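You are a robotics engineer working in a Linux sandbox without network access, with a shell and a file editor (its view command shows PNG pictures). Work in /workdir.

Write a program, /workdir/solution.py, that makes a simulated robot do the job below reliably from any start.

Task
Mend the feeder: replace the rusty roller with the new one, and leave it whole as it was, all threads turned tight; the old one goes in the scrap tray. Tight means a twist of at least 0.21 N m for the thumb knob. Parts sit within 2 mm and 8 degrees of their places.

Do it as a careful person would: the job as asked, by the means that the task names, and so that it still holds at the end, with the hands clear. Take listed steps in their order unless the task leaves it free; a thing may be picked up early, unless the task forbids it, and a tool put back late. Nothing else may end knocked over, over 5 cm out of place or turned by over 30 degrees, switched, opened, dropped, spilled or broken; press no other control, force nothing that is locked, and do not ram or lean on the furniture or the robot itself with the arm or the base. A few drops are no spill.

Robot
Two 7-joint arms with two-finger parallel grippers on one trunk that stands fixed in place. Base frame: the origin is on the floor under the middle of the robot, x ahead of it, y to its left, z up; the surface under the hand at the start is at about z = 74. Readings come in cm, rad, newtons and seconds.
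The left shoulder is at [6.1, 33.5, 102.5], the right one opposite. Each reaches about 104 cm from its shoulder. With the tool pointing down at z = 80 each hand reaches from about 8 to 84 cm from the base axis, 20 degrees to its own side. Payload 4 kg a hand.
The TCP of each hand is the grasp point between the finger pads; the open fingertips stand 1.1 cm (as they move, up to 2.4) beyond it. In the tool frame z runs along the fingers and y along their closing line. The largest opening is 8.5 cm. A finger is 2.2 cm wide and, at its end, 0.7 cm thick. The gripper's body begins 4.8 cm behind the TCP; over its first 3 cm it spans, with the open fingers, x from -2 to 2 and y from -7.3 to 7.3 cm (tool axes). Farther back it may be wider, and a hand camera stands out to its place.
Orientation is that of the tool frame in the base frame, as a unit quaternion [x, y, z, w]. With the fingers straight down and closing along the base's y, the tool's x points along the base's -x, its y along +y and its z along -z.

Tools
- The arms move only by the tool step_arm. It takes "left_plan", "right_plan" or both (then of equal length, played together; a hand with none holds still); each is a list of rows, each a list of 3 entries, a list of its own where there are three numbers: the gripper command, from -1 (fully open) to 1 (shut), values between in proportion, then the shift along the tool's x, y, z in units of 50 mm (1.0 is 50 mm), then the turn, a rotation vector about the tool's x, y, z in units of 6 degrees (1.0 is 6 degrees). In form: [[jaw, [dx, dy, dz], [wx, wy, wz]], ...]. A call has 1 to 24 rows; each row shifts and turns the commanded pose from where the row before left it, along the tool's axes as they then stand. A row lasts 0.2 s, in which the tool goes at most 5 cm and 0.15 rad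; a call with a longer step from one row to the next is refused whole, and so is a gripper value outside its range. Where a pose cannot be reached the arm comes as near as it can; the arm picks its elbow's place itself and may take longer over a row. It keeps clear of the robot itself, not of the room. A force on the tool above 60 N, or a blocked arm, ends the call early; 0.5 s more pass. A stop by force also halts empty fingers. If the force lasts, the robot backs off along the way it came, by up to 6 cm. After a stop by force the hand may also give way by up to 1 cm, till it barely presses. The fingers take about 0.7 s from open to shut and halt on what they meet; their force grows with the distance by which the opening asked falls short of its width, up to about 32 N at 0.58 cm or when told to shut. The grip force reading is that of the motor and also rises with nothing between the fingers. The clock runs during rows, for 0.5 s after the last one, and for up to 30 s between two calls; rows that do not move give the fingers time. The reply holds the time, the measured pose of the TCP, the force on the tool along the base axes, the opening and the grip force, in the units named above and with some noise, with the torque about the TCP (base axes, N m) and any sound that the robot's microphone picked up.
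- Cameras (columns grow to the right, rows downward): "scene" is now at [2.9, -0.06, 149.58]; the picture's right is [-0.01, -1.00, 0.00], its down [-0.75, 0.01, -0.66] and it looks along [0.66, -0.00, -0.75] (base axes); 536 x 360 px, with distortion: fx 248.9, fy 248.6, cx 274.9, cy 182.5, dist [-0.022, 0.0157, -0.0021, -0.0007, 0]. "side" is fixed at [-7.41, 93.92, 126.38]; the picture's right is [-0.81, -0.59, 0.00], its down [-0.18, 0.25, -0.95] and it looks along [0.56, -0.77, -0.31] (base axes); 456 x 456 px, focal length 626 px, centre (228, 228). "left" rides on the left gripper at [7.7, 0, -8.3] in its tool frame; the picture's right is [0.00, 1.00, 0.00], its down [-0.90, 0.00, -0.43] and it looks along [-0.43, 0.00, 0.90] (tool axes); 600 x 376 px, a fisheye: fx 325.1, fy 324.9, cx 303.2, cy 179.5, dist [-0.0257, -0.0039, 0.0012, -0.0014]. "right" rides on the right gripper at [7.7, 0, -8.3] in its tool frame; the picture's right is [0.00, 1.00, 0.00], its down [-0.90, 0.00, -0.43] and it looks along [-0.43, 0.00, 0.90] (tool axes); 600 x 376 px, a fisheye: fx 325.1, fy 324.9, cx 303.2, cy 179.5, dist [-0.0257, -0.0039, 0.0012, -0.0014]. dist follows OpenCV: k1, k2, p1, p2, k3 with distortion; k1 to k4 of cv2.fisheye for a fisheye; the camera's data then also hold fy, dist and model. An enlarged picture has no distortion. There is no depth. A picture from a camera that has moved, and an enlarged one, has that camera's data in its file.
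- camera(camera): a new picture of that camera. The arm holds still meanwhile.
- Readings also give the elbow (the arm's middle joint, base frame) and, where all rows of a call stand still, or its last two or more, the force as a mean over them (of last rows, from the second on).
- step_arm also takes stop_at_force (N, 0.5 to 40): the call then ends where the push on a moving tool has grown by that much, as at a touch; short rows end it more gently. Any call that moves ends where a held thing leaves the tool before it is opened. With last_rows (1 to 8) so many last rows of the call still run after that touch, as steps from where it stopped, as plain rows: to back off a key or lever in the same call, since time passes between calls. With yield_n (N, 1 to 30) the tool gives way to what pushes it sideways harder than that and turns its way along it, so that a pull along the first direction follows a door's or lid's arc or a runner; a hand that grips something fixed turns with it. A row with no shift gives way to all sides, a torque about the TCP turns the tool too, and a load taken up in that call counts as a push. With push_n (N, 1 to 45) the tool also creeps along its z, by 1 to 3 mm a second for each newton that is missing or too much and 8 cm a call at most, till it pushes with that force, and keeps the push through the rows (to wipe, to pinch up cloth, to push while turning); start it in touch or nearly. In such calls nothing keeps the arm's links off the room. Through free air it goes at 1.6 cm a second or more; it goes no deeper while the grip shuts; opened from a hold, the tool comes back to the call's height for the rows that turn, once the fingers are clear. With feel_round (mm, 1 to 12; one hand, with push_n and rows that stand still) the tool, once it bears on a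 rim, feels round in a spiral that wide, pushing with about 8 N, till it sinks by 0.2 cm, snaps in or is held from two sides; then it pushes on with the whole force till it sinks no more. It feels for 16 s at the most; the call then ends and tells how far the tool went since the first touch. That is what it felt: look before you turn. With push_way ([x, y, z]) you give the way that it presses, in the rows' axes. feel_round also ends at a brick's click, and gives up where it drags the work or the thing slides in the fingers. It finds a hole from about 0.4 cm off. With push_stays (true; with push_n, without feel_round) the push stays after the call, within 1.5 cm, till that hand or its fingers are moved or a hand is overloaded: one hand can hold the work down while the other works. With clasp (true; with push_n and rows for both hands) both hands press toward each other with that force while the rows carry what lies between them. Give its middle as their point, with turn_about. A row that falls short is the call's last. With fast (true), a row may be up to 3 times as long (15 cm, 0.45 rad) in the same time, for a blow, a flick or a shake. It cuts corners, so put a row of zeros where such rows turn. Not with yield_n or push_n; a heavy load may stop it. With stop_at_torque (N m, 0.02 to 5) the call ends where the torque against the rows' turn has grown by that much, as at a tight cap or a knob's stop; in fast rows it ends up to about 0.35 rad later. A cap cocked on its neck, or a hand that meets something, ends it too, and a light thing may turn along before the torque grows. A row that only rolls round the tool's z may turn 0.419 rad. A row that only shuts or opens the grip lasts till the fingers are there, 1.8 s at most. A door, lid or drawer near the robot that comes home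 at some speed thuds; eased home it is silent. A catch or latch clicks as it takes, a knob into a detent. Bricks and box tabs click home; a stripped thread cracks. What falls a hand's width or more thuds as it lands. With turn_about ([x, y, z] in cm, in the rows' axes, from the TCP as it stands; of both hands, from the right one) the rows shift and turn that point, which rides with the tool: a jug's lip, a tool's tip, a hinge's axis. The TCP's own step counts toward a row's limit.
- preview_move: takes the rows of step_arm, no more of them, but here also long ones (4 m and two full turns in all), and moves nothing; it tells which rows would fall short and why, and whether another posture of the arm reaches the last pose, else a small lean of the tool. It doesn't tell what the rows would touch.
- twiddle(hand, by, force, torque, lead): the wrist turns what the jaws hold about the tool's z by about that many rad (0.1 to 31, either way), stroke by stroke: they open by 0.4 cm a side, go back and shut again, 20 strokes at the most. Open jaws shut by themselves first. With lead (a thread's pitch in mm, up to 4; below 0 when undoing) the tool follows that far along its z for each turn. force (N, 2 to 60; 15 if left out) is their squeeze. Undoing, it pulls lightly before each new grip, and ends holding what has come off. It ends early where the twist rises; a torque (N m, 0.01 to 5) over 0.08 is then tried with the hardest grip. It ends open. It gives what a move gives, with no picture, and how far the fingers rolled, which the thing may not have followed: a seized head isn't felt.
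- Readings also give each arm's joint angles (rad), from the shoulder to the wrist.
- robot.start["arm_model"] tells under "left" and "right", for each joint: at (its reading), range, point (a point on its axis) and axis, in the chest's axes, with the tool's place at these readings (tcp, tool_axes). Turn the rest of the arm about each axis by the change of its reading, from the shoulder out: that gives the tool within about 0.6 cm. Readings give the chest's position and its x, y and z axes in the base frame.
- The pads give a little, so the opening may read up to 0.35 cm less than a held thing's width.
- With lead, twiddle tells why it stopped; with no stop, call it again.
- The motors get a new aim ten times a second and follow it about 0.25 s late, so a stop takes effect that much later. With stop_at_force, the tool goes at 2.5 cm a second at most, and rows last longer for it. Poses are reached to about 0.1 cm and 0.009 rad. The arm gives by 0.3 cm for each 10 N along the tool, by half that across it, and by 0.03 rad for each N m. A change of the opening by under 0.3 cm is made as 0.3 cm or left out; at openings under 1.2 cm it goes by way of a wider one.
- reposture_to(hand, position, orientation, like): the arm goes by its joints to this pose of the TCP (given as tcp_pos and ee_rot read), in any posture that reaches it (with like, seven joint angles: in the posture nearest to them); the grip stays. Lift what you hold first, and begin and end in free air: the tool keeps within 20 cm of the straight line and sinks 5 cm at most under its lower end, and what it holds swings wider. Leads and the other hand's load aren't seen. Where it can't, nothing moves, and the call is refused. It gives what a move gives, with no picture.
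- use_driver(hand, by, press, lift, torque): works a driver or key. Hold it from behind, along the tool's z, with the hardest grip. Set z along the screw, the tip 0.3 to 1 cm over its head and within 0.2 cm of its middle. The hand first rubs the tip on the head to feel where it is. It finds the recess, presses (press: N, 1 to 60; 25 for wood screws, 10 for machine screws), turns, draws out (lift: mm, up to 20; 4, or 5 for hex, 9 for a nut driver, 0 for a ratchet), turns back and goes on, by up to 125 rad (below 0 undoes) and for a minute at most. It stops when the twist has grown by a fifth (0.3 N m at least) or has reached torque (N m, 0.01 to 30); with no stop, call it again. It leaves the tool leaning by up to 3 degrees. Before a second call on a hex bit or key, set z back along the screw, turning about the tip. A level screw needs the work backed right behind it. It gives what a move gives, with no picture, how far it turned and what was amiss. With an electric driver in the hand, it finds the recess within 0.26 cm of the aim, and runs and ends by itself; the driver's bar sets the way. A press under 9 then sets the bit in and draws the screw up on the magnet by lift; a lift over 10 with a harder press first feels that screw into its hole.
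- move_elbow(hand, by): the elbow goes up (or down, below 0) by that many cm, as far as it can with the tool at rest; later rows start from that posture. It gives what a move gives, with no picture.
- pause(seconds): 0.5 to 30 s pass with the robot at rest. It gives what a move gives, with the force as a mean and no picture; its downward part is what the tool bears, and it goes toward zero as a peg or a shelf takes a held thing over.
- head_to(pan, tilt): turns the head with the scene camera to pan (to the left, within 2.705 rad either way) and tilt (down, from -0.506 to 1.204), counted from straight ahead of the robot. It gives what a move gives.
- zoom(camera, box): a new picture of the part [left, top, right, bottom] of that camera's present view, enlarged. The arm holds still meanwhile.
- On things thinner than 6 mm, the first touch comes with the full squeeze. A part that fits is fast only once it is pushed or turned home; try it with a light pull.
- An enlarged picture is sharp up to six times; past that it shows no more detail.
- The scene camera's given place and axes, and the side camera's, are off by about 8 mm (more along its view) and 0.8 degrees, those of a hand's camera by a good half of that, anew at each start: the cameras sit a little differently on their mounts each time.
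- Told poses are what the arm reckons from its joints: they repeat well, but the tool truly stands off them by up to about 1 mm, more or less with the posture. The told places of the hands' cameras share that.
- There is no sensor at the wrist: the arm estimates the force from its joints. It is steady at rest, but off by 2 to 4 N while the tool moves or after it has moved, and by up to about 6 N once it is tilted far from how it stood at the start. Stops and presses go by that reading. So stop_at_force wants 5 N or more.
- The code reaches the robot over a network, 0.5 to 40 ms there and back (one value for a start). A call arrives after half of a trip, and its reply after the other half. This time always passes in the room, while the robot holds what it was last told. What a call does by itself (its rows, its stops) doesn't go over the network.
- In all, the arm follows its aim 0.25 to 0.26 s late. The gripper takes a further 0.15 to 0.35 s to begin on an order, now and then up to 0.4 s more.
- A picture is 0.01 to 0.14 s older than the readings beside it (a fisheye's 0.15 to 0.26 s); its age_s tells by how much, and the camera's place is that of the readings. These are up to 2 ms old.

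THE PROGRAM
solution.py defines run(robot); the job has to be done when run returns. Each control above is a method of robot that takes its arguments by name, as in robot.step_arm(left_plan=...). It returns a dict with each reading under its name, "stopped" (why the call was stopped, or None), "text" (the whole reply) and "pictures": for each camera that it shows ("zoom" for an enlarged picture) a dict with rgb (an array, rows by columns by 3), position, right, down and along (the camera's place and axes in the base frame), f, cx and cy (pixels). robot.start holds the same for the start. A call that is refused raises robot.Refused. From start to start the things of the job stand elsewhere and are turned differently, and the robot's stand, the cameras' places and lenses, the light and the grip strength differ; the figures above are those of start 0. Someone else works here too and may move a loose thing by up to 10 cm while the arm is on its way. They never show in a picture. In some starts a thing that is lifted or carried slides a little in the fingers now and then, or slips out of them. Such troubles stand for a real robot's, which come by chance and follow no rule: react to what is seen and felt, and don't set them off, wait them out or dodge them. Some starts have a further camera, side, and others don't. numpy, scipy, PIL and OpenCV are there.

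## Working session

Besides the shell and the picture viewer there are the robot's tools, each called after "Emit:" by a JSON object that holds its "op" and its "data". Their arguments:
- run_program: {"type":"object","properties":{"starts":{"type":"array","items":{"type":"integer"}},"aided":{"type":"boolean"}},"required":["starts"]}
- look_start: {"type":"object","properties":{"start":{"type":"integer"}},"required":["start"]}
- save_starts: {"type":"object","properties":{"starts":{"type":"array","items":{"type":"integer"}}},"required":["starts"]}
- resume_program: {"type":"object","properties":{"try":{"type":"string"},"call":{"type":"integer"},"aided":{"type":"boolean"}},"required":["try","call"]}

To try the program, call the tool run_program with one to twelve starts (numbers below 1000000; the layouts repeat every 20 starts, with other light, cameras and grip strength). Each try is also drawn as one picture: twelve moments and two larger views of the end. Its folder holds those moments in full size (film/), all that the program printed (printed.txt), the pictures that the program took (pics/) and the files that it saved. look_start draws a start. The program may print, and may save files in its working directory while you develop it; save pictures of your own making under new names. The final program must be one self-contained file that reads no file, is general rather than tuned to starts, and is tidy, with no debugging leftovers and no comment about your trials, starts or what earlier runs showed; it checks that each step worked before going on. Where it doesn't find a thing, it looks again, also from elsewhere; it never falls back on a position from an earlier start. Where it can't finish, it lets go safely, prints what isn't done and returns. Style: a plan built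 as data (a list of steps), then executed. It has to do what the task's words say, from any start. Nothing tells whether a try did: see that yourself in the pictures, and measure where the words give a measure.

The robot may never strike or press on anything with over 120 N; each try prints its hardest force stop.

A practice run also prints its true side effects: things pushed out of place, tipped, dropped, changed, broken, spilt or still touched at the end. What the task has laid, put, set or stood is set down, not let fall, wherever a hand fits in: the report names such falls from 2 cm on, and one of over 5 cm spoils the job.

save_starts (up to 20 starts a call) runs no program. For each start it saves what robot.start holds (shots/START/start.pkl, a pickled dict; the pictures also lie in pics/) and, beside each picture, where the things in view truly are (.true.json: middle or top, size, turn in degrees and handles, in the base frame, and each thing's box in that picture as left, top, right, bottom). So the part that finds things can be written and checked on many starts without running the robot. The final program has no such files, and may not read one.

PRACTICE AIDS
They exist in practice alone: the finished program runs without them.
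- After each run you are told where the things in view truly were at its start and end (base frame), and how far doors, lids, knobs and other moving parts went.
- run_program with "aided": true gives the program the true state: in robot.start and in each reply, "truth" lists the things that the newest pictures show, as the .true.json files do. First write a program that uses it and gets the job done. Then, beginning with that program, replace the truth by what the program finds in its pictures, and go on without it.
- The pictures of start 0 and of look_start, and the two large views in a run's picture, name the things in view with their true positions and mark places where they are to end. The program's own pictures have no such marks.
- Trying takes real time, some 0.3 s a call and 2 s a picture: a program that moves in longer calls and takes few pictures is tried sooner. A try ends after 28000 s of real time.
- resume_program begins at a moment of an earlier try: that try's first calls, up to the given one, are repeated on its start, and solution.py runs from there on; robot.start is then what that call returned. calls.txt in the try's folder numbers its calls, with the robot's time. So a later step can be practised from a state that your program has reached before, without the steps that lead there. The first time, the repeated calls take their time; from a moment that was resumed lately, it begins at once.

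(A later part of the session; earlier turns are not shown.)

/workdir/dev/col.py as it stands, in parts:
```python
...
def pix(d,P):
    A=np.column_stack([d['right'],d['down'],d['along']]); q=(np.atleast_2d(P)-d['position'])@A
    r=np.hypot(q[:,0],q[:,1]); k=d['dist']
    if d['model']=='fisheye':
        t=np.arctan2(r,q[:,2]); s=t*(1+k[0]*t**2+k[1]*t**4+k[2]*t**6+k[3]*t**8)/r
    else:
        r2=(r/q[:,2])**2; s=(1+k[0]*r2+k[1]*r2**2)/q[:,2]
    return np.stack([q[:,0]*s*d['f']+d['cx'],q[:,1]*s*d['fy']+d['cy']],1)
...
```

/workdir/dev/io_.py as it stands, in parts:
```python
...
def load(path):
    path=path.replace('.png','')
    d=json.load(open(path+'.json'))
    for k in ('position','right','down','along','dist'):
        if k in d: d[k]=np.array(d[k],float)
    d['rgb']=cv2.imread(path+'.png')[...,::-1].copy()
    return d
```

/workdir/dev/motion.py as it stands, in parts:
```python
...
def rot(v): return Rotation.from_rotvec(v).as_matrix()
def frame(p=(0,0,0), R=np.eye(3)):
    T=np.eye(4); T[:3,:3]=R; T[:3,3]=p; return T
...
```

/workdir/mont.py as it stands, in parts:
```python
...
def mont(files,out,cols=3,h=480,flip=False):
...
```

Emit:
{"op": "run_program", "data": {"starts": [0,6,15,3], "aided": true}}

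```text
start 0: the program ran to its end; ended at 37 s after 28 calls; force stops 0; side effects: none; picture: runs/009_start0/film.png
truly, at the start (base frame, cm): new roller middle [77.4, -18.7, 74.7], turned 84.0 degrees; keeper bar middle [61.3, -1.0, 81.3], turned -90.0 degrees; thumb knob middle [61.3, -5.8, 82.5], turned -90.0 degrees; rusty roller middle [61.3, -1.0, 80.1], turned -90.0 degrees; scrap tray top [63.1, 25.0, 74.4], turned -90.0 degrees; scrap tray middle [63.1, 25.0, 75.4], turned -90.0 degrees
truly, at the end (base frame, cm): new roller middle [77.4, -18.7, 74.7], turned 84.0 degrees; keeper bar middle [61.3, -1.0, 81.3], turned -90.0 degrees; thumb knob middle [61.3, -5.8, 82.5], turned -90.0 degrees; rusty roller middle [61.3, -1.0, 80.1], turned -90.0 degrees; scrap tray top [63.1, 25.0, 74.4], turned -90.0 degrees; leaflet middle [83.3, 7.9, 87.3], turned -90.0 degrees; scrap tray middle [63.1, 25.0, 75.4], turned -90.0 degrees; drilled pipe middle [58.6, 47.5, 77.4], turned -90.0 degrees
go [ 30.  42. 108.]        t 3.9 [30.01, 42.03, 108.0] yaw -0.1 [-0.2  0. ] F [1.3, -1.6, 2.1] T [0.04, 0.1, 0.03] w 8.52 0.1 
go [ 46.3  -6.  100. ]     t 6.4 [46.27, -6.05, 99.96] yaw 0.0 [-0.1 -0.2] F [-0.9, -0.5, -1.2] T [0.04, 0.11, 0.02] w 8.52 0.1 
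go [59.28 -1.   94.25]     t 8.1 [59.24, -1.01, 94.24] yaw 0.0 [-0.1 -0. ] F [-1.4, -0.2, -0.3] T [-0.02, -0.18, 0.16] w 8.52 0.0 
go [65.12 -1.   87.89]     t 11.0 [65.07, -1.01, 87.87] yaw 0.0 [-0.1 -0.2] F [-0.2, -0.4, 0.5] T [0.11, 0.14, 0.06] w 8.52 0.1 
go [61.3  -2.36 86.99]     t 14.6 [61.25, -2.42, 87.02] yaw -89.8 [-0.2 -0.1] F [-0.4, 0.6, -0.9] T [-0.08, 0.05, 0.04] w 8.52 0.0 
go [61.3   1.02 94.25]     t 16.3 [61.27, 0.93, 94.31] yaw -89.8 [-0.2 -0.1] F [-1.1, -0.9, -0.8] T [0.15, 0.11, -0.03] w 8.52 0.0 
go [62.05 -1.   91.53]     t 19.8 [62.01, -1.08, 91.58] yaw 179.8 [0.2 0.1] F [-0.7, -0.2, 1.1] T [0.02, 0.3, 0.21] w 8.52 0.0 
go [62.63 -2.33 89.37]     t 24.4 [62.6, -2.37, 89.31] yaw -45.1 [-0.  -0.1] F [0.2, -0.7, -0.3] T [0.0, 0.33, 0.11] w 8.52 0.1 
go [55.93 -1.   89.96]     t 27.5 [55.87, -1.0, 89.94] yaw 0.0 [  0.  -28.5] F [-0.1, -0.7, -0.3] T [0.07, 0.26, 0.16] w 8.52 0.1 
grip 0                     t 29.3 [55.87, -1.0, 89.93] yaw 0.0 [  0.  -28.5] F [-0.3, -0.8, -0.5] T [0.09, 0.22, 0.17] w 0.0 25.2 
go [61.3 -5.8 89.3]        t 30.8 [61.32, -5.84, 89.27] yaw 0.1 [0.2 0.1] F [-0.5, -0.4, -0.7] T [-0.02, 0.21, 0.07] w 0.0 24.6 
go [61.3 -5.8 86.5]        t 31.7 [61.28, -5.79, 86.44] yaw 0.1 [0.1 0. ] F [-0.9, -1.6, 0.0] T [0.11, 0.21, 0.12] w 0.0 24.4 
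go [61.3 -5.8 84.8]        t 34.8 [61.26, -5.84, 85.75] yaw 0.1 [0.1 0. ] F [-0.7, -1.9, 0.9] T [0.09, 0.22, 0.11] w 0.0 25.1 stopped in row 13 (right hand): the force on the tool changed by as mu
touch                      t 35.8 [61.27, -5.83, 85.75] yaw 0.1 [0.1 0. ] F [-0.6, -1.6, 0.7] T [0.1, 0.21, 0.12] w 0.0 25.2 
go [61.3 -5.8 89.3]        t 36.9 [61.3, -5.78, 89.29] yaw 0.1 [0.1 0. ] F [-2.2, -0.5, 0.4] T [0.04, 0.06, 0.12] w 0.0 25.4

start 6: the program ran to its end; ended at 37 s after 28 calls; force stops 0; side effects: none; picture: runs/009_start6/film.png
truly, at the start (base frame, cm): new roller middle [73.6, -14.6, 74.7], turned -88.0 degrees; keeper bar middle [66.3, -1.0, 81.3], turned -90.0 degrees; thumb knob middle [66.3, -5.8, 82.5], turned -90.0 degrees; rusty roller middle [66.3, -1.0, 80.1], turned -90.0 degrees; scrap tray top [68.1, 25.0, 74.4], turned -90.0 degrees; scrap tray middle [68.1, 25.0, 75.4], turned -90.0 degrees; drilled pipe middle [63.6, 47.5, 77.4], turned -90.0 degrees; clamp strap middle [74.0, 40.0, 74.5], turned -90.0 degrees
truly, at the end (base frame, cm): new roller middle [73.6, -14.6, 74.7], turned -88.0 degrees; keeper bar middle [66.3, -1.0, 81.3], turned -90.0 degrees; thumb knob middle [66.3, -5.8, 82.5], turned -90.0 degrees; rusty roller middle [66.3, -1.0, 80.1], turned -90.0 degrees; scrap tray top [68.1, 25.0, 74.4], turned -90.0 degrees; scrap tray middle [68.1, 25.0, 75.4], turned -90.0 degrees; leaflet middle [100.6, 6.9, 87.3], turned -86.0 degrees
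go [ 30.  42. 108.]        t 3.1 [29.99, 41.94, 108.02] yaw -0.1 [ 0.1 -0.1] F [-0.4, 0.8, 0.9] T [-0.09, -0.09, -0.06] w 8.52 0.0 
go [ 51.3  -6.  100. ]     t 5.0 [51.33, -6.0, 100.0] yaw 0.1 [ 0. -0.] F [-1.3, 1.2, -0.4] T [-0.11, -0.2, 0.11] w 8.52 0.1 
go [64.28 -1.   94.25]     t 6.8 [64.22, -1.04, 94.22] yaw 0.1 [-0.1  0.1] F [-0.6, -0.9, 1.1] T [0.18, -0.21, 0.02] w 8.52 0.0 
go [70.12 -1.   87.89]     t 10.0 [70.09, -1.05, 87.86] yaw 0.1 [ 0. -0.] F [0.4, 1.0, 1.5] T [-0.28, 0.16, 0.05] w 8.52 0.1 
go [66.3  -2.36 86.99]     t 13.6 [66.34, -2.47, 87.02] yaw -90.1 [-0.1  0.1] F [0.0, -0.7, -1.8] T [0.08, -0.03, 0.11] w 8.52 0.0 
go [66.3   1.02 94.25]     t 15.4 [66.3, 0.99, 94.29] yaw -90.1 [-0.1  0.1] F [1.3, 1.2, -0.4] T [-0.32, 0.17, -0.03] w 8.52 0.1 
go [67.05 -1.   91.53]     t 19.0 [67.07, -1.08, 91.57] yaw 180.0 [ 0. -0.] F [-2.1, -0.7, 1.0] T [0.1, -0.33, -0.17] w 8.52 0.0 
go [67.63 -2.33 89.37]     t 23.6 [67.68, -2.39, 89.35] yaw -45.0 [-0.  -0.1] F [-0.5, 1.3, -0.6] T [-0.24, -0.04, 0.01] w 8.52 0.0 
go [60.93 -1.   89.96]     t 26.7 [60.92, -0.99, 89.94] yaw 0.0 [  0.  -28.7] F [0.8, -0.7, 2.1] T [0.02, 0.28, 0.1] w 8.52 0.1 
grip 0                     t 28.9 [60.9, -1.01, 89.9] yaw 0.0 [  0.  -28.7] F [1.2, -0.2, 2.0] T [-0.01, 0.37, 0.08] w 0.0 33.2 
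go [66.3 -5.8 89.3]        t 30.5 [66.26, -5.86, 89.28] yaw 0.0 [ 0.  -0.1] F [-0.8, -1.0, 0.0] T [-0.03, -0.16, -0.01] w 0.0 32.7 
go [66.3 -5.8 86.5]        t 31.4 [66.27, -5.86, 86.44] yaw 0.0 [ 0.  -0.2] F [0.8, 0.6, 0.5] T [-0.18, 0.15, 0.04] w 0.0 33.2 
go [66.3 -5.8 84.8]        t 34.4 [66.25, -5.83, 85.68] yaw 0.0 [ 0.  -0.2] F [0.6, 0.0, 2.5] T [-0.17, 0.11, -0.04] w 0.0 32.3 stopped in row 12 (right hand): the force on the tool changed by as mu
touch                      t 35.4 [66.25, -5.82, 85.68] yaw 0.0 [ 0.  -0.2] F [0.6, -0.1, 2.1] T [-0.17, 0.12, -0.03] w 0.0 33.6 
go [66.3 -5.8 89.3]        t 36.6 [66.31, -5.79, 89.26] yaw -0.0 [-0.1  0.2] F [0.1, 1.7, 1.7] T [-0.29, 0.03, -0.04] w 0.0 32.9

start 15: the program ran to its end; ended at 38 s after 28 calls; force stops 0; side effects: none; picture: runs/009_start15/film.png
truly, at the start (base frame, cm): new roller middle [39.0, -6.4, 74.7], turned 109.0 degrees; keeper bar middle [51.3, -11.0, 81.3], turned -90.0 degrees; thumb knob middle [51.3, -15.8, 82.5], turned -90.0 degrees; rusty roller middle [51.3, -11.0, 80.1], turned -90.0 degrees; scrap tray top [53.1, 15.0, 74.4], turned -90.0 degrees; scrap tray middle [53.1, 15.0, 75.4], turned -90.0 degrees; drilled pipe middle [48.6, 37.5, 77.4], turned -90.0 degrees; clamp strap middle [59.0, 30.0, 74.5], turned -90.0 degrees; clamp strap middle [59.0, 35.5, 74.5], turned -90.0 degrees; vee block middle [59.1, 41.5, 75.7], turned -90.0 degrees
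truly, at the end (base frame, cm): new roller middle [39.0, -6.4, 74.7], turned 109.0 degrees; keeper bar middle [51.3, -11.0, 81.3], turned -90.0 degrees; thumb knob middle [51.3, -15.8, 82.5], turned -90.0 degrees; rusty roller middle [51.3, -11.0, 80.1], turned -90.0 degrees; scrap tray top [53.1, 15.0, 74.4], turned -90.0 degrees; leaflet middle [75.3, -15.1, 87.3], turned -75.0 degrees; scrap tray middle [53.1, 15.0, 75.4], turned -90.0 degrees; drilled pipe middle [48.6, 37.5, 77.4], turned -90.0 degrees; vee block middle [59.1, 41.5, 75.7], turned -90.0 degrees; vee block middle [59.1, 47.5, 75.7], turned -90.0 degrees; clamp strap middle [59.0, 35.5, 74.5], turned -90.0 degrees
go [ 30.  42. 108.]        t 4.6 [29.96, 42.04, 107.95] yaw 0.0 [-0.1 -0. ] F [-0.9, 0.8, -3.4] T [-0.13, -0.09, 0.05] w 8.53 0.1 
go [ 36.3 -16.  100. ]     t 7.0 [36.33, -16.01, 99.96] yaw 0.0 [ 0.  -0.1] F [0.6, -0.9, 0.4] T [0.21, -0.09, 0.07] w 8.53 0.0 
go [ 49.28 -11.    94.25]  t 8.9 [49.27, -11.06, 94.18] yaw 0.0 [0.  0.1] F [-1.9, 0.9, -2.8] T [-0.04, -0.42, -0.04] w 8.53 0.0 
go [ 55.12 -11.    87.89]  t 11.9 [55.17, -11.0, 87.89] yaw 0.0 [ 0.  -0.1] F [-0.3, 1.1, -0.5] T [-0.11, -0.12, 0.14] w 8.53 0.1 
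go [ 51.3  -12.36  86.99]  t 15.4 [51.32, -12.36, 87.07] yaw -90.2 [-0.1 -0.1] F [-0.7, 0.0, -1.1] T [-0.03, -0.16, -0.06] w 8.53 0.0 
go [51.3  -8.98 94.25]     t 17.2 [51.36, -8.97, 94.26] yaw -90.2 [-0.1 -0.1] F [-0.4, -0.5, -2.3] T [0.23, -0.13, 0.09] w 8.53 0.0 
go [ 52.05 -11.    91.53]  t 20.7 [52.06, -11.0, 91.54] yaw -179.9 [0.2 0.1] F [-0.2, -0.2, 1.4] T [0.19, 0.01, 0.14] w 8.53 0.1 
go [ 52.63 -12.33  89.37]  t 25.3 [52.7, -12.36, 89.33] yaw -45.0 [ 0.1 -0. ] F [0.2, 0.6, -1.9] T [0.04, -0.15, 0.06] w 8.53 0.0 
go [ 45.93 -11.    89.96]  t 28.5 [45.94, -10.99, 89.89] yaw -0.0 [  0.2 -28.6] F [-1.2, 0.1, 0.6] T [0.02, -0.22, 0.0] w 8.53 0.1 
grip 0                     t 30.2 [45.94, -11.0, 89.88] yaw -0.0 [  0.2 -28.6] F [-1.2, 0.2, 0.6] T [0.01, -0.22, 0.0] w 0.0 28.4 
go [ 51.3 -15.8  89.3]     t 31.8 [51.29, -15.79, 89.2] yaw -0.2 [ 0.1 -0.1] F [-0.3, -0.2, -2.7] T [0.08, -0.09, 0.18] w 0.0 27.9 
go [ 51.3 -15.8  86.5]     t 32.8 [51.36, -15.84, 86.45] yaw -0.2 [-0.  -0.3] F [-0.6, -0.3, -0.6] T [0.14, -0.09, 0.03] w 0.0 28.3 
go [ 51.3 -15.8  84.8]     t 35.5 [51.34, -15.82, 85.69] yaw -0.2 [-0.  -0.2] F [0.4, 1.1, 1.7] T [-0.02, -0.02, 0.04] w 0.0 28.3 stopped in row 10 (right hand): the force on the tool changed by as mu
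touch                      t 36.5 [51.34, -15.81, 85.69] yaw -0.2 [-0.  -0.2] F [0.4, 1.1, 1.4] T [-0.02, -0.03, 0.04] w 0.0 28.4 
go [ 51.3 -15.8  89.3]     t 37.6 [51.3, -15.81, 89.3] yaw 0.2 [-0.   0.2] F [1.4, 1.2, -0.7] T [-0.06, 0.17, -0.04] w 0.0 28.2

start 3: the program ran to its end; ended at 42 s after 29 calls; force stops 0; side effects: none; picture: runs/009_start3/film.png
truly, at the start (base frame, cm): new roller middle [46.7, -29.8, 74.7], turned -7.0 degrees; keeper bar middle [56.3, -16.0, 81.3], turned -90.0 degrees; thumb knob middle [56.3, -20.8, 82.5], turned -90.0 degrees; rusty roller middle [56.3, -16.0, 80.1], turned -90.0 degrees; scrap tray top [58.1, 10.0, 74.4], turned -90.0 degrees; scrap tray middle [58.1, 10.0, 75.4], turned -90.0 degrees; drilled pipe middle [53.6, 32.5, 77.4], turned -90.0 degrees; clamp strap middle [64.0, 25.0, 74.5], turned -90.0 degrees
truly, at the end (base frame, cm): new roller middle [46.7, -29.8, 74.7], turned -7.0 degrees; keeper bar middle [56.3, -16.0, 81.3], turned -90.0 degrees; thumb knob middle [56.3, -20.8, 82.5], turned -90.0 degrees; rusty roller middle [56.3, -16.0, 80.1], turned -90.0 degrees; scrap tray top [58.1, 10.0, 74.4], turned -90.0 degrees; leaflet middle [85.5, -13.2, 87.3], turned -78.0 degrees; scrap tray middle [58.1, 10.0, 75.4], turned -90.0 degrees; drilled pipe middle [53.6, 32.5, 77.4], turned -90.0 degrees
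go [ 30.  42. 108.]        t 3.8 [30.02, 42.08, 107.91] yaw 0.1 [-0.1 -0. ] F [-0.5, -2.2, -0.3] T [0.06, -0.12, -0.12] w 8.53 0.0 
go [ 41.3 -21.  100. ]     t 6.4 [41.26, -21.04, 99.96] yaw 0.0 [ 0.  -0.1] F [-0.9, -1.2, -1.5] T [0.09, -0.07, -0.18] w 8.53 0.1 
go [ 54.28 -16.    94.25]  t 8.2 [54.17, -16.04, 94.16] yaw -0.0 [-0.2  0.1] F [-0.8, -0.9, -0.7] T [0.04, -0.17, 0.03] w 8.53 0.1 
go [ 60.12 -16.    87.89]  t 11.2 [60.06, -16.01, 87.83] yaw 0.0 [ 0.  -0.1] F [-0.8, 0.2, -1.2] T [0.03, -0.06, -0.07] w 8.53 0.1 
go [ 56.3  -17.36  86.99]  t 19.7 [56.2, -17.35, 86.83] yaw -90.0 [-0.2 -0. ] F [-0.7, -0.1, -0.5] T [-0.04, -0.02, 0.02] w 8.53 0.1 
go [ 56.3  -13.98  94.25]  t 21.4 [56.17, -14.02, 94.07] yaw -90.0 [-0.2 -0. ] F [-0.6, -0.9, -1.1] T [0.0, -0.12, -0.11] w 8.53 0.0 
go [ 57.05 -16.    91.53]  t 25.0 [56.95, -16.04, 91.29] yaw -179.8 [0.1 0. ] F [-1.5, -0.7, -0.9] T [-0.02, -0.3, -0.15] w 8.53 0.0 
go [ 57.63 -17.33  89.37]  t 29.6 [57.54, -17.35, 89.17] yaw -45.3 [-0.3 -0.1] F [-0.9, 0.3, -0.8] T [-0.13, -0.18, 0.07] w 8.53 0.1 
go [ 50.93 -16.    89.96]  t 32.8 [50.85, -15.97, 89.69] yaw 0.1 [  0.  -28.5] F [-1.4, -1.1, -1.4] T [-0.04, -0.43, 0.14] w 8.53 0.1 
grip 0                     t 34.7 [50.85, -15.97, 89.68] yaw 0.1 [  0.  -28.5] F [-1.4, -1.2, -1.4] T [-0.03, -0.43, 0.15] w 0.0 32.7 
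go [ 56.3 -20.8  89.3]     t 36.4 [56.2, -20.79, 89.03] yaw 0.1 [0.1 0.2] F [-0.8, -0.2, -0.2] T [0.11, -0.09, -0.05] w 0.0 32.7 
go [ 56.3 -20.8  86.5]     t 37.3 [56.22, -20.76, 86.27] yaw 0.1 [-0.   0.1] F [-0.5, -0.6, 1.3] T [-0.01, -0.01, -0.07] w 0.0 32.9 
go [ 56.3 -20.8  84.8]     t 40.1 [56.19, -20.82, 85.69] yaw 0.1 [-0.   0.1] F [-1.1, 0.3, 0.6] T [-0.1, -0.02, -0.16] w 0.0 32.4 stopped in row 11 (right hand): the force on the tool changed by as mu
touch                      t 41.1 [56.2, -20.81, 85.69] yaw 0.1 [-0.   0.1] F [-0.9, 0.5, 0.1] T [-0.11, -0.03, -0.17] w 0.0 33.2 
go [ 56.3 -20.8  89.3]     t 42.2 [56.26, -20.76, 89.24] yaw 0.1 [-0.   0.1] F [0.2, -0.5, -1.0] T [-0.05, 0.01, -0.03] w 0.0 33.1
```

```bash
cd /workdir && cat > dev/vision.py <<'EOF'
import cv2
import numpy as np
from scipy.optimize import least_squares
from motion import *

def moved(T, d):
    """T shifted by d[:3] and turned by d[3:], both in its own axes."""
    return T @ frame(d[:3], rot(d[3:]))

def carry(T, P):
    return P @ T[:3, :3].T + T[:3, 3]

def ramp(x, low, high):
    return np.clip((x - low) / (high - low), 0, 1)

TINTS = {
    'yellow': lambda a, b, v: ramp(b, 0.6, 1.0) * ramp(a, 0.62, 0.48),
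    'red': lambda a, b, v: ramp(a - b, 0.25, 0.55),
    'rust': lambda a, b, v: ramp(a, 0.25, 0.4) * ramp(a - b, 0.6, 0.4) * ramp(b - a, 0.4, 0.2),
    'grey': lambda a, b, v: ramp(np.abs(a) + np.abs(b), 0.26, 0.12),
}

class View:
    def __init__(self, picture, mount=np.zeros(6), cast=(0, 0)):
        self.picture = picture
        u, _, v = np.linalg.svd(np.column_stack([picture[k] for k in ('right', 'down', 'along')]))
        self.told = frame(picture['position'], u @ v)
        self.pose = moved(self.told, mount)
        self.focal = np.array([picture['f'], picture.get('fy', picture['f'])])
        self.middle = np.array([picture['cx'], picture['cy']])
        self.rgb = cv2.GaussianBlur(picture['rgb'].astype(np.float32), (0, 0), 0.9)
        self.size = np.array(self.rgb.shape[1::-1])
        log = np.log(self.rgb + 3)
        self.chroma = (log[..., 0] - log[..., 1] - cast[0], log[..., 1] - log[..., 2] - cast[1], self.rgb.mean(2))
        self.tints = {}

    def tint(self, name):
        if name not in self.tints:
            self.tints[name] = TINTS[name](*self.chroma).astype(np.float32)
        return self.tints[name]

    def pixels(self, P, pose=None):
        pose = self.pose if pose is None else pose
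        q = (P - pose[:3, 3]) @ pose[:3, :3]
        xy = q[..., :2] / np.maximum(q[..., 2:], 1e-3)
        model, k = self.picture.get('model'), self.picture.get('dist')
        if model:
            r = np.linalg.norm(xy, axis=-1, keepdims=True) + 1e-9
            if model == 'fisheye':
                t = np.arctan(r)
                xy = xy / r * t * np.polyval([k[3], k[2], k[1], k[0], 1], t * t)
            else:
                xy = xy * np.polyval([k[4], k[1], k[0], 1], r * r)
        return xy * self.focal + self.middle

    def shows(self, uv, margin=1):
        return ((uv > margin) & (uv < self.size - 1 - margin)).all(-1)

def sample(image, uv):
    uv = np.clip(uv, -1e4, 1e4).astype(np.float32)
    return cv2.remap(image, uv[..., 0], uv[..., 1], cv2.INTER_LINEAR, borderMode=cv2.BORDER_REPLICATE)

X, Y, Z = np.eye(3)
def edge_line(a, b, face1, face2, rim=True):
    a, b = np.array(a, float), np.array(b, float)
    n = max(3, int(np.linalg.norm(b - a) / 0.2))
    t = (np.arange(n)[:, None] + 0.5) / n
    return [(p, (b - a) / np.linalg.norm(b - a), face1, face2, rim, False) for p in a + t * (b - a)]

def edge_ring(x, z, radius, slope1, slope2, rim=True, n=None):
    """slope: elevation of the two faces' normals, degrees"""
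    n = n or max(14, int(radius * 32))
    out = []
    for a in np.arange(n) * 2 * np.pi / n:
        r = np.array([np.cos(a), np.sin(a), 0])
        f1, f2 = (r * np.cos(s) + Z * np.sin(s) for s in np.radians([slope1, slope2]))
        out.append((x * X + z * Z + radius * r, np.cross(Z, r), f1, f2, rim, False))
    return out

def edge_wall(z0, z1, radius):
    out = []
    for a in np.arange(48) * np.pi / 24:
        r, f1, f2 = (np.array([np.cos(b), np.sin(b), 0]) for b in (a, a - np.pi / 48, a + np.pi / 48))
        out += [(z * Z + radius * r, Z, f1, f2, True, True) for z in np.linspace(z0, z1, 6)[1:-1]]
    return out

def edge_box(half):
    out = []
    for i in range(3):
        along, u, v = np.roll(np.eye(3), i, axis=0)
        for s in (-1, 1):
            for t in (-1, 1):
                middle = (s * u + t * v) * half
                out += edge_line(middle - along * half, middle + along * half, s * u, t * v)
    return out

class Shape:
    def __init__(self, tint, edges):
        self.tint = tint
        self.points, self.tangents, self.face1, self.face2, self.rim, self.smooth = map(np.array, zip(*edges))

    def match(self, view, pose, reach, outline_only=False):
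        """For each visible edge point: the point, where the picture has that edge, its normal, strength."""
        eye = carry(np.linalg.inv(pose), view.pose[:3, 3])
        sight = eye - self.points
        depth = np.linalg.norm(sight, axis=1)
        c1, c2 = (sight * self.face1).sum(1) / depth, (sight * self.face2).sum(1) / depth
        outline = (c1 * c2 < 0) & self.rim
        scale = view.focal[0] / depth.mean()
        uv = view.pixels(carry(pose, self.points))
        seen = outline if outline_only else outline | ((np.minimum(c1, c2) > 0.12) & ~self.smooth)
        seen &= view.shows(uv, 3)
        if seen.sum() < 8: return None
        P, uv, outline = self.points[seen], uv[seen], outline[seen]
        along = view.pixels(carry(pose, P + 0.01 * self.tangents[seen])) - uv
        along /= np.linalg.norm(along, axis=1, keepdims=True) + 1e-12
        normal = along[:, ::-1] * [1, -1]
        out = view.pixels(carry(pose, P + 0.01 * (self.face1 + self.face2)[seen])) - uv
        normal *= np.where((out * normal).sum(1) < 0, -1, 1)[:, None]
        reach = max(reach * scale, 2.0)
        pitch = max(0.5, reach / 16)
        gap = max(1, round(1.2 / pitch))
        s = np.arange(-round(reach / pitch) - gap - 1, round(reach / pitch) + gap + 2) * pitch
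        grid = uv[:, None] + s[None, :, None] * normal[:, None]
        side = 0.04 * scale * along[:, None]
        rgb = sum(sample(view.rgb, grid + k * side) for k in (-1, 0, 1)) / 3
        tint = sample(view.tint(self.tint), grid)
        step = np.linalg.norm(rgb[:, 2 * gap:] - rgb[:, :-2 * gap], axis=2) / (rgb.mean((1, 2))[:, None] + 10)
        fall = np.maximum(tint[:, :-2 * gap] - tint[:, 2 * gap:], 0) * outline[:, None]
        s = s[gap:-gap]
        strength = np.sqrt(step) * (0.15 if outline_only else 1) + fall
        peak = (step[:, 1:-1] >= step[:, :-2]) & (step[:, 1:-1] >= step[:, 2:])
        merit = (strength * np.exp(-0.5 * (s / reach) ** 2))[:, 1:-1] * (peak | outline_only)
        k, i = merit.argmax(1) + 1, np.arange(len(P))
        low, top, high = step[i, k - 1], step[i, k], step[i, k + 1]
        shift = np.clip(0.5 * (high - low) / np.maximum(2 * top - low - high, 1e-6), -0.5, 0.5)
        found = uv + (s[k] + shift * pitch)[:, None] * normal
        weight = ramp(fall[i, k], 0.1, 0.5) + 0.1 * ramp(top, 0.03, 0.15) if outline_only else ramp(top, 0.03, 0.15)
        return Match(view, P, found, normal / scale, weight * (merit.max(1) > 0))

class Match:
    def __init__(self, view, points, found, normal, weight):
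        self.view, self.points, self.found, self.normal, self.weight = view, points, found, normal, weight
    def misses(self, pose, camera=None):
        return ((self.view.pixels(carry(pose, self.points), camera) - self.found) * self.normal).sum(1)

def fit(shape, views, start, slack, reaches, basis=None):
    """slack: 6 sigmas in the axes `basis` (default: base axes) about the part's middle"""
    basis = np.eye(3) if basis is None else basis
    slack = np.array(slack, float); free = np.flatnonzero(slack)
    def pose_of(x):
        d = np.zeros(6); d[free] = x
        return frame(start[:3, 3] + basis @ d[:3], rot(basis @ d[3:]) @ start[:3, :3])
    x = np.zeros(len(free))
    for reach in reaches:
        matches = [m for m in (shape.match(v, pose_of(x), reach, reach > 0.25) for v in views) if m]
        if not matches: return start, 0.0
        weight = np.concatenate([m.weight for m in matches])
        misses = lambda x: np.concatenate([m.misses(pose_of(x)) for m in matches])
        e = misses(x)
        J = np.column_stack([(misses(x + 1e-4 * u) - e) / 1e-4 for u in np.eye(len(x))])
        dx = np.zeros(len(x))
        for c in (1.0, 0.6, 0.4, 0.3):
            w = weight / (1 + ((e + J @ dx) / (c * reach)) ** 2) ** 2 / reach ** 2
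            dx = -np.linalg.solve((J.T * w) @ J + np.diag(slack[free] ** -2), (J.T * w) @ e + x / slack[free] ** 2)
        x = x + dx
    return pose_of(x), float(np.mean(weight * np.exp(-0.5 * (misses(x) / 0.025) ** 2)))

BAR = Shape('yellow', edge_box(np.array([6, 1.2, 0.4])) + [e for s in (-1, 1) for x, r in ((-4.8, 0.335), (0, 0.435), (4.8, 0.335)) for e in edge_ring(x, 0.4 * s, r, 90 * s, 90 * s, False)])

def draw(shape, view, pose, gain=1.5):
    im = np.clip(view.picture['rgb'][..., ::-1] * gain, 0, 255).astype(np.uint8).copy()
    m = shape.match(view, pose, 0.06)
    if m:
        e = m.misses(pose)
        for u, w, d in zip(view.pixels(carry(pose, m.points)), m.weight, e):
            cv2.circle(im, tuple(np.round(u * 16).astype(int)), 20, (0, 255, 0) if w > 0.5 and abs(d) < 0.03 else (255, 0, 255), -1, cv2.LINE_AA, 4)
    return im
EOF
cat > dev/t1.py <<'EOF'
import sys,pickle; sys.path.insert(0,'/workdir')
from vision import *; from mont import mont
np.set_printoptions(precision=3,suppress=True,linewidth=160)
ims=[]
for s in (0,6,15,3):
    c,out=pickle.load(open(f'/workdir/runs/009_start{s}/cal.pkl','rb'))
    T0=frame(c-[0,0,0.4],rot([0,0,-np.pi/2])); print('start',s)
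    for tag,p,r in out:
        if tag in('scene','wide','touch'): continue
        v=View(list(p.values())[0])
        T,q=fit(BAR,[v],T0,[1,1,1,.03,.03,.03],[1.0,0.6,0.3,0.15,0.08,0.05,0.05])
        D=np.linalg.inv(v.told)@T0@np.linalg.inv(T)@v.told
        print('%-6s q %.2f'%(tag,q),'dT',T[:3,3]-T0[:3,3],'mount',D[:3,3],np.degrees(Rotation.from_matrix(D[:3,:3]).as_rotvec()),v.picture['age_s'])
        if s==6: ims.append(draw(BAR,v,T))
mont(ims[1:3]+ims[4:],'/workdir/v/a.png',4,400)
EOF
python3 dev/t1.py
```

```text
start 0
early  q 0.82 dT [ 0.055 -0.417 -0.023] mount [ 0.37   0.327 -0.038] [ 0.896  0.119 -0.133] 0.162
cal    q 0.82 dT [ 0.037 -0.526 -0.107] mount [ 0.506  0.25  -0.109] [ 0.579  0.05  -0.147] 0.191
big    q 0.73 dT [ 0.02  -0.535 -0.091] mount [ 0.48   0.374 -0.084] [ 0.862  0.137 -0.105] 0.188
fish   q 0.63 dT [-0.011 -0.568 -0.074] mount [ 0.489  0.392 -0.055] [ 0.86   0.196 -0.183] 0.174
cal    q 0.76 dT [-0.007 -0.488 -0.044] mount [ 0.412  0.159 -0.013] [ 0.509  0.318 -0.162] 0.193
cal    q 0.77 dT [-0.438 -0.096 -0.095] mount [ 0.392 -0.044 -0.128] [ 0.007  0.175 -0.142] 0.163
cal    q 0.76 dT [-0.467 -0.104 -0.051] mount [ 0.4   -0.127 -0.092] [-0.13   0.168 -0.176] 0.168
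cal    q 0.82 dT [-0.057  0.41  -0.075] mount [ 0.403  0.049 -0.092] [ 0.199  0.024 -0.2  ] 0.162
cal    q 0.75 dT [-0.313 -0.388 -0.046] mount [ 0.468  0.209 -0.04 ] [ 0.795  0.125 -0.313] 0.175
tilt   q 0.78 dT [ 0.153 -0.513 -0.012] mount [ 0.48   0.118 -0.127] [ 0.558  0.095 -0.12 ] 0.169
start 6
early  q 0.78 dT [0.663 0.727 0.975] mount [-0.518 -0.611  0.579] [ 1.03  -0.511  0.213] 0.242
cal    q 0.77 dT [0.541 0.525 0.956] mount [-0.341 -0.466  0.617] [ 1.095 -0.453  0.168] 0.24
big    q 0.71 dT [0.529 0.515 0.961] mount [-0.421 -0.074  0.629] [ 2.055 -0.231  0.117] 0.247
fish   q 0.66 dT [0.46  0.468 1.028] mount [-0.52  -0.038  0.724] [2.068 0.136 0.13 ] 0.253
cal    q 0.78 dT [0.453 0.436 0.844] mount [-0.294 -0.616  0.586] [ 0.621 -0.576  0.193] 0.228
cal    q 0.76 dT [ 0.31  -0.548  0.913] mount [-0.239 -0.659  0.581] [ 0.896 -0.262  0.355] 0.227
cal    q 0.64 dT [0.383 0.642 0.886] mount [-0.278  0.028  1.071] [-0.425 -0.273  0.335] 0.253
cal    q 0.28 dT [ 0.204 -0.059 -0.222] mount [-0.074  0.006 -0.12 ] [-0.763  0.039  0.098] 0.251
cal    q 0.80 dT [ 0.61  -0.119  0.875] mount [-0.173 -0.611  0.579] [ 0.795 -0.605  0.105] 0.245
tilt   q 0.81 dT [0.002 0.517 1.099] mount [-0.37  -0.578  0.634] [ 0.917 -0.428  0.143] 0.235
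start 15
early  q 0.79 dT [0.476 0.396 0.074] mount [-0.31  -0.133 -0.139] [ 0.796 -0.207 -0.19 ] 0.196
cal    q 0.79 dT [0.458 0.38  0.012] mount [-0.325 -0.254 -0.188] [ 0.395 -0.133 -0.173] 0.226
big    q 0.70 dT [0.434 0.37  0.041] mount [-0.345 -0.187 -0.151] [ 0.538 -0.061 -0.192] 0.223
fish   q 0.63 dT [0.391 0.325 0.065] mount [-0.386  0.076 -0.106] [ 1.111  0.152 -0.101] 0.219
cal    q 0.77 dT [0.432 0.347 0.03 ] mount [-0.313 -0.264 -0.137] [ 0.516 -0.088 -0.219] 0.217
cal    q 0.77 dT [ 0.23  -0.443  0.024] mount [-0.192 -0.312 -0.171] [ 0.355 -0.14  -0.141] 0.22
cal    q 0.77 dT [ 0.25  -0.48   0.013] mount [-0.235 -0.738 -0.192] [-0.728 -0.042 -0.136] 0.217
cal    q 0.82 dT [-0.592 -0.275 -0.006] mount [-0.209 -0.424 -0.261] [ 0.298 -0.179 -0.148] 0.21
cal    q 0.80 dT [ 0.513 -0.122  0.017] mount [-0.173 -0.276 -0.167] [ 0.444 -0.314 -0.322] 0.205
tilt   q 0.79 dT [0.417 0.378 0.27 ] mount [-0.272 -0.305 -0.182] [ 0.436 -0.297 -0.189] 0.216
start 3
early  q 0.81 dT [-0.149 -0.509  0.647] mount [0.364 0.035 0.647] [0.449 0.37  0.152] 0.222
cal    q 0.81 dT [-0.217 -0.554  0.734] mount [ 0.369 -0.054  0.754] [0.168 0.467 0.246] 0.193
big    q 0.75 dT [-0.221 -0.559  0.72 ] mount [0.408 0.226 0.748] [0.854 0.38  0.194] 0.199
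fish   q 0.69 dT [-0.263 -0.589  0.718] mount [ 0.556 -0.013  0.761] [0.152 0.084 0.097] 0.206
cal    q 0.78 dT [-0.234 -0.537  0.743] mount [ 0.373 -0.113  0.767] [-0.017  0.618  0.21 ] 0.21
cal    q 0.80 dT [-0.29   0.187  0.734] mount [ 0.275 -0.165  0.743] [-0.062  0.062 -0.032] 0.225
cal    q 0.75 dT [-0.408  0.176  0.726] mount [ 0.349 -0.109  0.731] [0.118 0.15  0.006] 0.219
cal    q 0.81 dT [0.35  0.343 0.699] mount [ 0.197 -0.125  0.777] [-0.422  0.43   0.207] 0.224
cal    q 0.78 dT [-0.413 -0.207  0.718] mount [ 0.368 -0.178  0.708] [0.019 0.244 0.083] 0.206
tilt   q 0.81 dT [-0.495 -0.58   0.518] mount [ 0.423 -0.1    0.703] [0.075 0.458 0.306] 0.211
```

View /workdir/v/a.png

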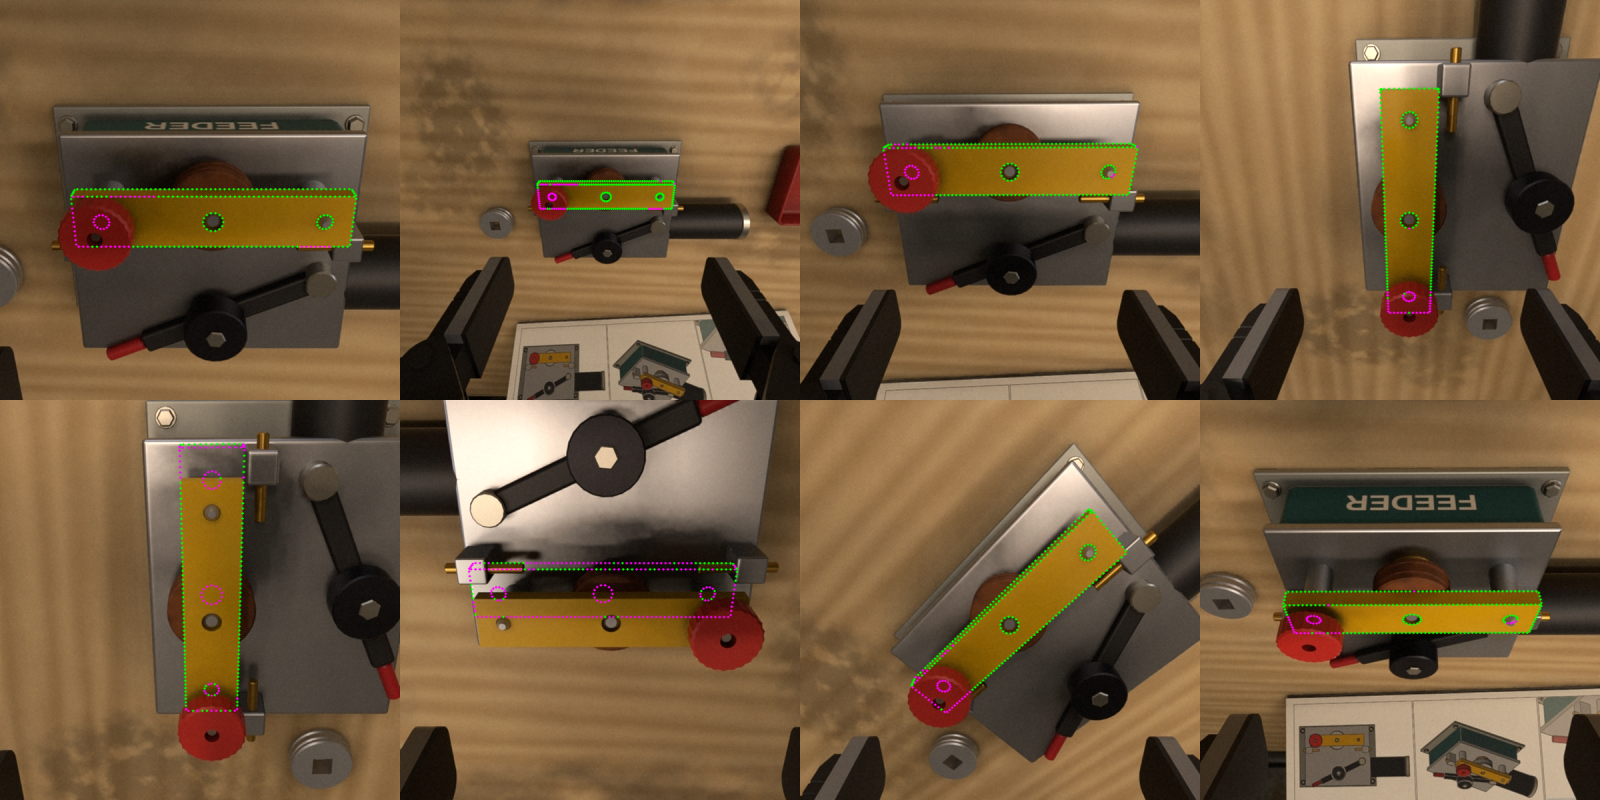

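```bash
cd /workdir && cat >> dev/vision.py <<'EOF'

def slide_onto(shape, view, pose, reach, ignore=None):
    """Shift the pose across the line of sight to where its outline covers its colour best."""
    depth = (pose[:3, 3] - view.pose[:3, 3]) @ view.pose[:3, 2]
    scale = view.focal[0] / depth
    k = min(1.0, 12 / scale)
    gain = 2 * view.tint(shape.tint) - 1 + (view.tint(ignore) if ignore else 0)
    gain = cv2.resize(gain, None, fx=k, fy=k, interpolation=cv2.INTER_AREA)
    hull = cv2.convexHull(view.pixels(carry(pose, shape.points)).astype(np.float32))[:, 0] * k
    pad = int(reach * scale * k) + 1
    corner = np.floor(hull.min(0)) - pad
    size = (np.ceil(hull.max(0)) + pad - corner).astype(int)
    window = cv2.warpAffine(gain, np.c_[np.eye(2), -corner], tuple(size), borderValue=-0.3)
    mask = cv2.fillConvexPoly(np.zeros(size[::-1] - 2 * pad, np.float32), np.round(hull - corner - pad).astype(int), 1)
    cover = cv2.matchTemplate(window, mask, cv2.TM_CCORR) / mask.sum()
    _, best, _, at = cv2.minMaxLoc(cover)
    shift = view.pose[:3, :2] @ (np.array(at) - pad) / (k * scale)
    return frame(pose[:3, 3] + shift, pose[:3, :3]), best

def calibrate(shape, views, poses, mount, target, height_slack=1e-3):
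    matches = [shape.match(v, p, 0.05) for v, p in zip(views, poses)]
    n = len(views)
    def target_of(x):
        return frame(target[:3, 3] + x[6:9], rot([0, 0, x[9]]) @ target[:3, :3])
    def errors(x):
        out = [x[:3] / 0.5, x[3:6] / 0.008, x[6:10] / [5, 5, height_slack, 1]]
        for m, d in zip(matches, x[10:].reshape(n, 6)):
            e = m.misses(frame(d[:3]) @ moved(target_of(x), np.r_[0, 0, 0, d[3:]]), moved(m.view.told, x[:6]))
            keep = m.weight * (abs(m.misses(poses[matches.index(m)])) < 0.025)
            out += [e * keep / 0.04, d[:3] / 0.03, d[3:] / 0.002]
        return np.concatenate(out)
    x = least_squares(errors, np.r_[mount, np.zeros(4 + 6 * n)], x_scale='jac').x
    return x[:6], target_of(x), x[10:].reshape(n, 6)
EOF
cat > dev/t2.py <<'EOF'
import sys,pickle,time; sys.path.insert(0,'/workdir')
from vision import *; from mont import mont
np.set_printoptions(precision=3,suppress=True,linewidth=160)
E=edge_box(np.array([6, 1.2, 0.4])) + [e for s in (-1, 1) for x, r in ((-4.8, 0.335), (0, 0.435), (4.8, 0.335)) for e in edge_ring(x, 0.4 * s, r, 90 * s, 90 * s, False)]
B2=Shape('yellow',[e for e in E if e[0][0]<2.5])
for s in (0,6,15,3):
    c,out=pickle.load(open(f'/workdir/runs/009_start{s}/cal.pkl','rb'))
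    T0=frame(c-[0,0,0.4],rot([0,0,-np.pi/2])); print('start',s)
    V=[];P=[]
    for tag,p,r in out:
        if tag not in('cal','tilt'): continue
        v=View(list(p.values())[0])
        T,b=slide_onto(BAR,v,T0,2.0,'red')
        T,q=fit(BAR,[v],T,[1,1,1,.02,.02,.03],[0.5,0.3,0.15,0.08])
        T,q=fit(B2,[v],T,[1,1,1,.03,.03,.03],[0.08,0.05,0.05]); V.append(v);P.append(T); print(round(b,2),round(q,2),end=' | ')
    print()
    for sel,hs in (([0,1,2,3,4,5,6],1),([0,1,2,3,4,5,6],1e-3),([0,1,2,3],1e-3),([0,1,2],1e-3),([0,1,2,4],1e-3)):
        t=time.time()
        m,T,d=calibrate(B2,[V[i] for i in sel],[P[i] for i in sel],np.zeros(6),T0,hs)
        print(sel,m[:3],np.degrees(m[3:]),'bar',T[:3,3]-T0[:3,3],np.degrees(np.arctan2(T[1,0],T[0,0])).round(2),'max d',abs(d[:,:3]).max().round(3),'%.2fs'%(time.time()-t))
        if len(sel)==7 and hs<1: print(np.c_[d[:,:3],np.degrees(d[:,3:])]); np.save(f'/workdir/dev/m{s}.npy',m)
EOF
python3 dev/t2.py
```

```text
start 0
0.73 0.97 | 0.65 0.95 | 0.7 0.94 | 0.74 0.91 | 0.41 0.97 | 0.7 0.95 | 0.75 0.87 | 
[0, 1, 2, 3, 4, 5, 6] [ 0.392  0.187 -0.268] [ 0.282  0.166 -0.147] bar [-0.017 -0.061  0.215] -90.04 max d 0.019 0.40s
[0, 1, 2, 3, 4, 5, 6] [ 0.4    0.083 -0.079] [ 0.284  0.162 -0.126] bar [-0.008 -0.054  0.   ] -90.06 max d 0.052 0.39s
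[[-0.033 -0.008 -0.022  0.024 -0.011  0.006]
 [-0.025  0.007  0.017  0.024  0.013 -0.004]
 [ 0.011 -0.012 -0.006 -0.003  0.008  0.01 ]
 [ 0.004  0.007  0.001 -0.     0.011  0.001]
 [ 0.001  0.006 -0.009  0.003 -0.011  0.007]
 [-0.011  0.009  0.004  0.028  0.005 -0.01 ]
 [ 0.052 -0.008  0.045  0.015 -0.008 -0.01 ]]
[0, 1, 2, 3] [ 0.362  0.068 -0.069] [ 0.188  0.21  -0.083] bar [-0.021 -0.076 -0.   ] -90.09 max d 0.018 0.15s
[0, 1, 2] [ 0.358  0.08  -0.071] [ 0.234  0.211 -0.08 ] bar [-0.025 -0.08  -0.   ] -90.09 max d 0.02 0.09s
[0, 1, 2, 4] [ 0.374  0.067 -0.079] [ 0.199  0.224 -0.147] bar [-0.02 -0.06 -0.  ] -90.02 max d 0.02 0.14s
start 6
0.77 0.93 | 0.75 0.95 | 0.82 0.94 | 0.79 0.9 | 0.71 0.95 | 0.8 0.97 | 0.82 0.91 | 
[0, 1, 2, 3, 4, 5, 6] [-0.274 -0.674  0.505] [ 0.8   -0.565  0.105] bar [-0.12   0.026  0.031] -89.93 max d 0.022 0.43s
[0, 1, 2, 3, 4, 5, 6] [-0.273 -0.689  0.532] [ 0.8   -0.566  0.109] bar [-0.119  0.027  0.   ] -89.94 max d 0.021 0.43s
[[-0.006 -0.003  0.009  0.033  0.02  -0.032]
 [-0.012 -0.005 -0.002  0.005 -0.001  0.016]
 [ 0.009 -0.005  0.009  0.001  0.015  0.009]
 [ 0.011  0.002  0.002 -0.     0.013 -0.008]
 [-0.002  0.013 -0.011 -0.003  0.017  0.046]
 [-0.005 -0.021 -0.002  0.013  0.011 -0.039]
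 [ 0.004  0.019 -0.002  0.027 -0.011  0.008]]
[0, 1, 2, 3] [-0.294 -0.695  0.551] [ 0.747 -0.523  0.   ] bar [-0.116  0.01   0.   ] -89.83 max d 0.011 0.16s
[0, 1, 2] [-0.302 -0.688  0.551] [ 0.783 -0.497 -0.004] bar [-0.12   0.012  0.   ] -89.82 max d 0.01 0.09s
[0, 1, 2, 4] [-0.298 -0.695  0.538] [ 0.77  -0.476 -0.025] bar [-0.122  0.025  0.   ] -89.77 max d 0.013 0.16s
start 15
0.68 0.93 | 0.58 0.94 | 0.67 0.94 | 0.71 0.93 | 0.4 0.96 | 0.68 0.96 | 0.75 0.85 | 
[0, 1, 2, 3, 4, 5, 6] [-0.233 -0.355 -0.261] [ 0.272 -0.236 -0.214] bar [-0.072  0.044  0.055] -90.01 max d 0.022 0.38s
[0, 1, 2, 3, 4, 5, 6] [-0.232 -0.382 -0.213] [ 0.273 -0.237 -0.207] bar [-0.069  0.046  0.   ] -90.02 max d 0.021 0.40s
[[-0.015  0.003 -0.007  0.025 -0.018  0.018]
 [-0.002 -0.001  0.014  0.022  0.013 -0.016]
 [ 0.003  0.013 -0.001  0.003  0.008  0.011]
 [-0.007 -0.003 -0.005  0.001  0.033 -0.01 ]
 [ 0.006 -0.003 -0.013  0.002  0.025  0.063]
 [ 0.002 -0.021  0.004  0.017  0.012 -0.034]
 [ 0.012  0.011  0.016  0.027  0.039 -0.033]]
[0, 1, 2, 3] [-0.248 -0.397 -0.203] [ 0.22  -0.197 -0.056] bar [-0.075  0.047 -0.   ] -90.16 max d 0.013 0.15s
[0, 1, 2] [-0.243 -0.378 -0.196] [ 0.267 -0.202 -0.042] bar [-0.069  0.049 -0.   ] -90.17 max d 0.013 0.09s
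[0, 1, 2, 4] [-0.24  -0.379 -0.207] [ 0.258 -0.223 -0.059] bar [-0.07   0.047 -0.   ] -90.14 max d 0.017 0.15s
start 3
0.78 0.95 | 0.77 0.95 | 0.85 0.96 | 0.81 0.91 | 0.62 0.95 | 0.81 0.95 | 0.85 0.92 | 
[0, 1, 2, 3, 4, 5, 6] [0.283 0.003 0.679] [0.025 0.462 0.297] bar [ 0.075 -0.11   0.104] -90.11 max d 0.032 0.40s
[0, 1, 2, 3, 4, 5, 6] [ 0.287 -0.047  0.77 ] [0.025 0.46  0.31 ] bar [ 0.079 -0.106  0.   ] -90.13 max d 0.031 0.39s
[[-0.012  0.023  0.002  0.021 -0.011  0.034]
 [-0.023 -0.01   0.002  0.005  0.005  0.002]
 [ 0.031  0.007  0.009 -0.002  0.013 -0.015]
 [-0.02   0.002  0.002  0.002 -0.002 -0.011]
 [-0.008  0.006 -0.018  0.036 -0.009  0.002]
 [ 0.01  -0.004  0.006  0.012  0.006 -0.021]
 [ 0.022 -0.023  0.011  0.013 -0.029  0.01 ]]
[0, 1, 2, 3] [ 0.269 -0.025  0.787] [0.07  0.474 0.296] bar [ 0.071 -0.115  0.   ] -90.11 max d 0.024 0.13s
[0, 1, 2] [ 0.304 -0.006  0.791] [0.074 0.308 0.292] bar [ 0.091 -0.134  0.   ] -90.13 max d 0.007 0.08s
[0, 1, 2, 4] [ 0.3   -0.054  0.771] [-0.023  0.385  0.306] bar [ 0.077 -0.103  0.   ] -90.13 max d 0.028 0.13s
```

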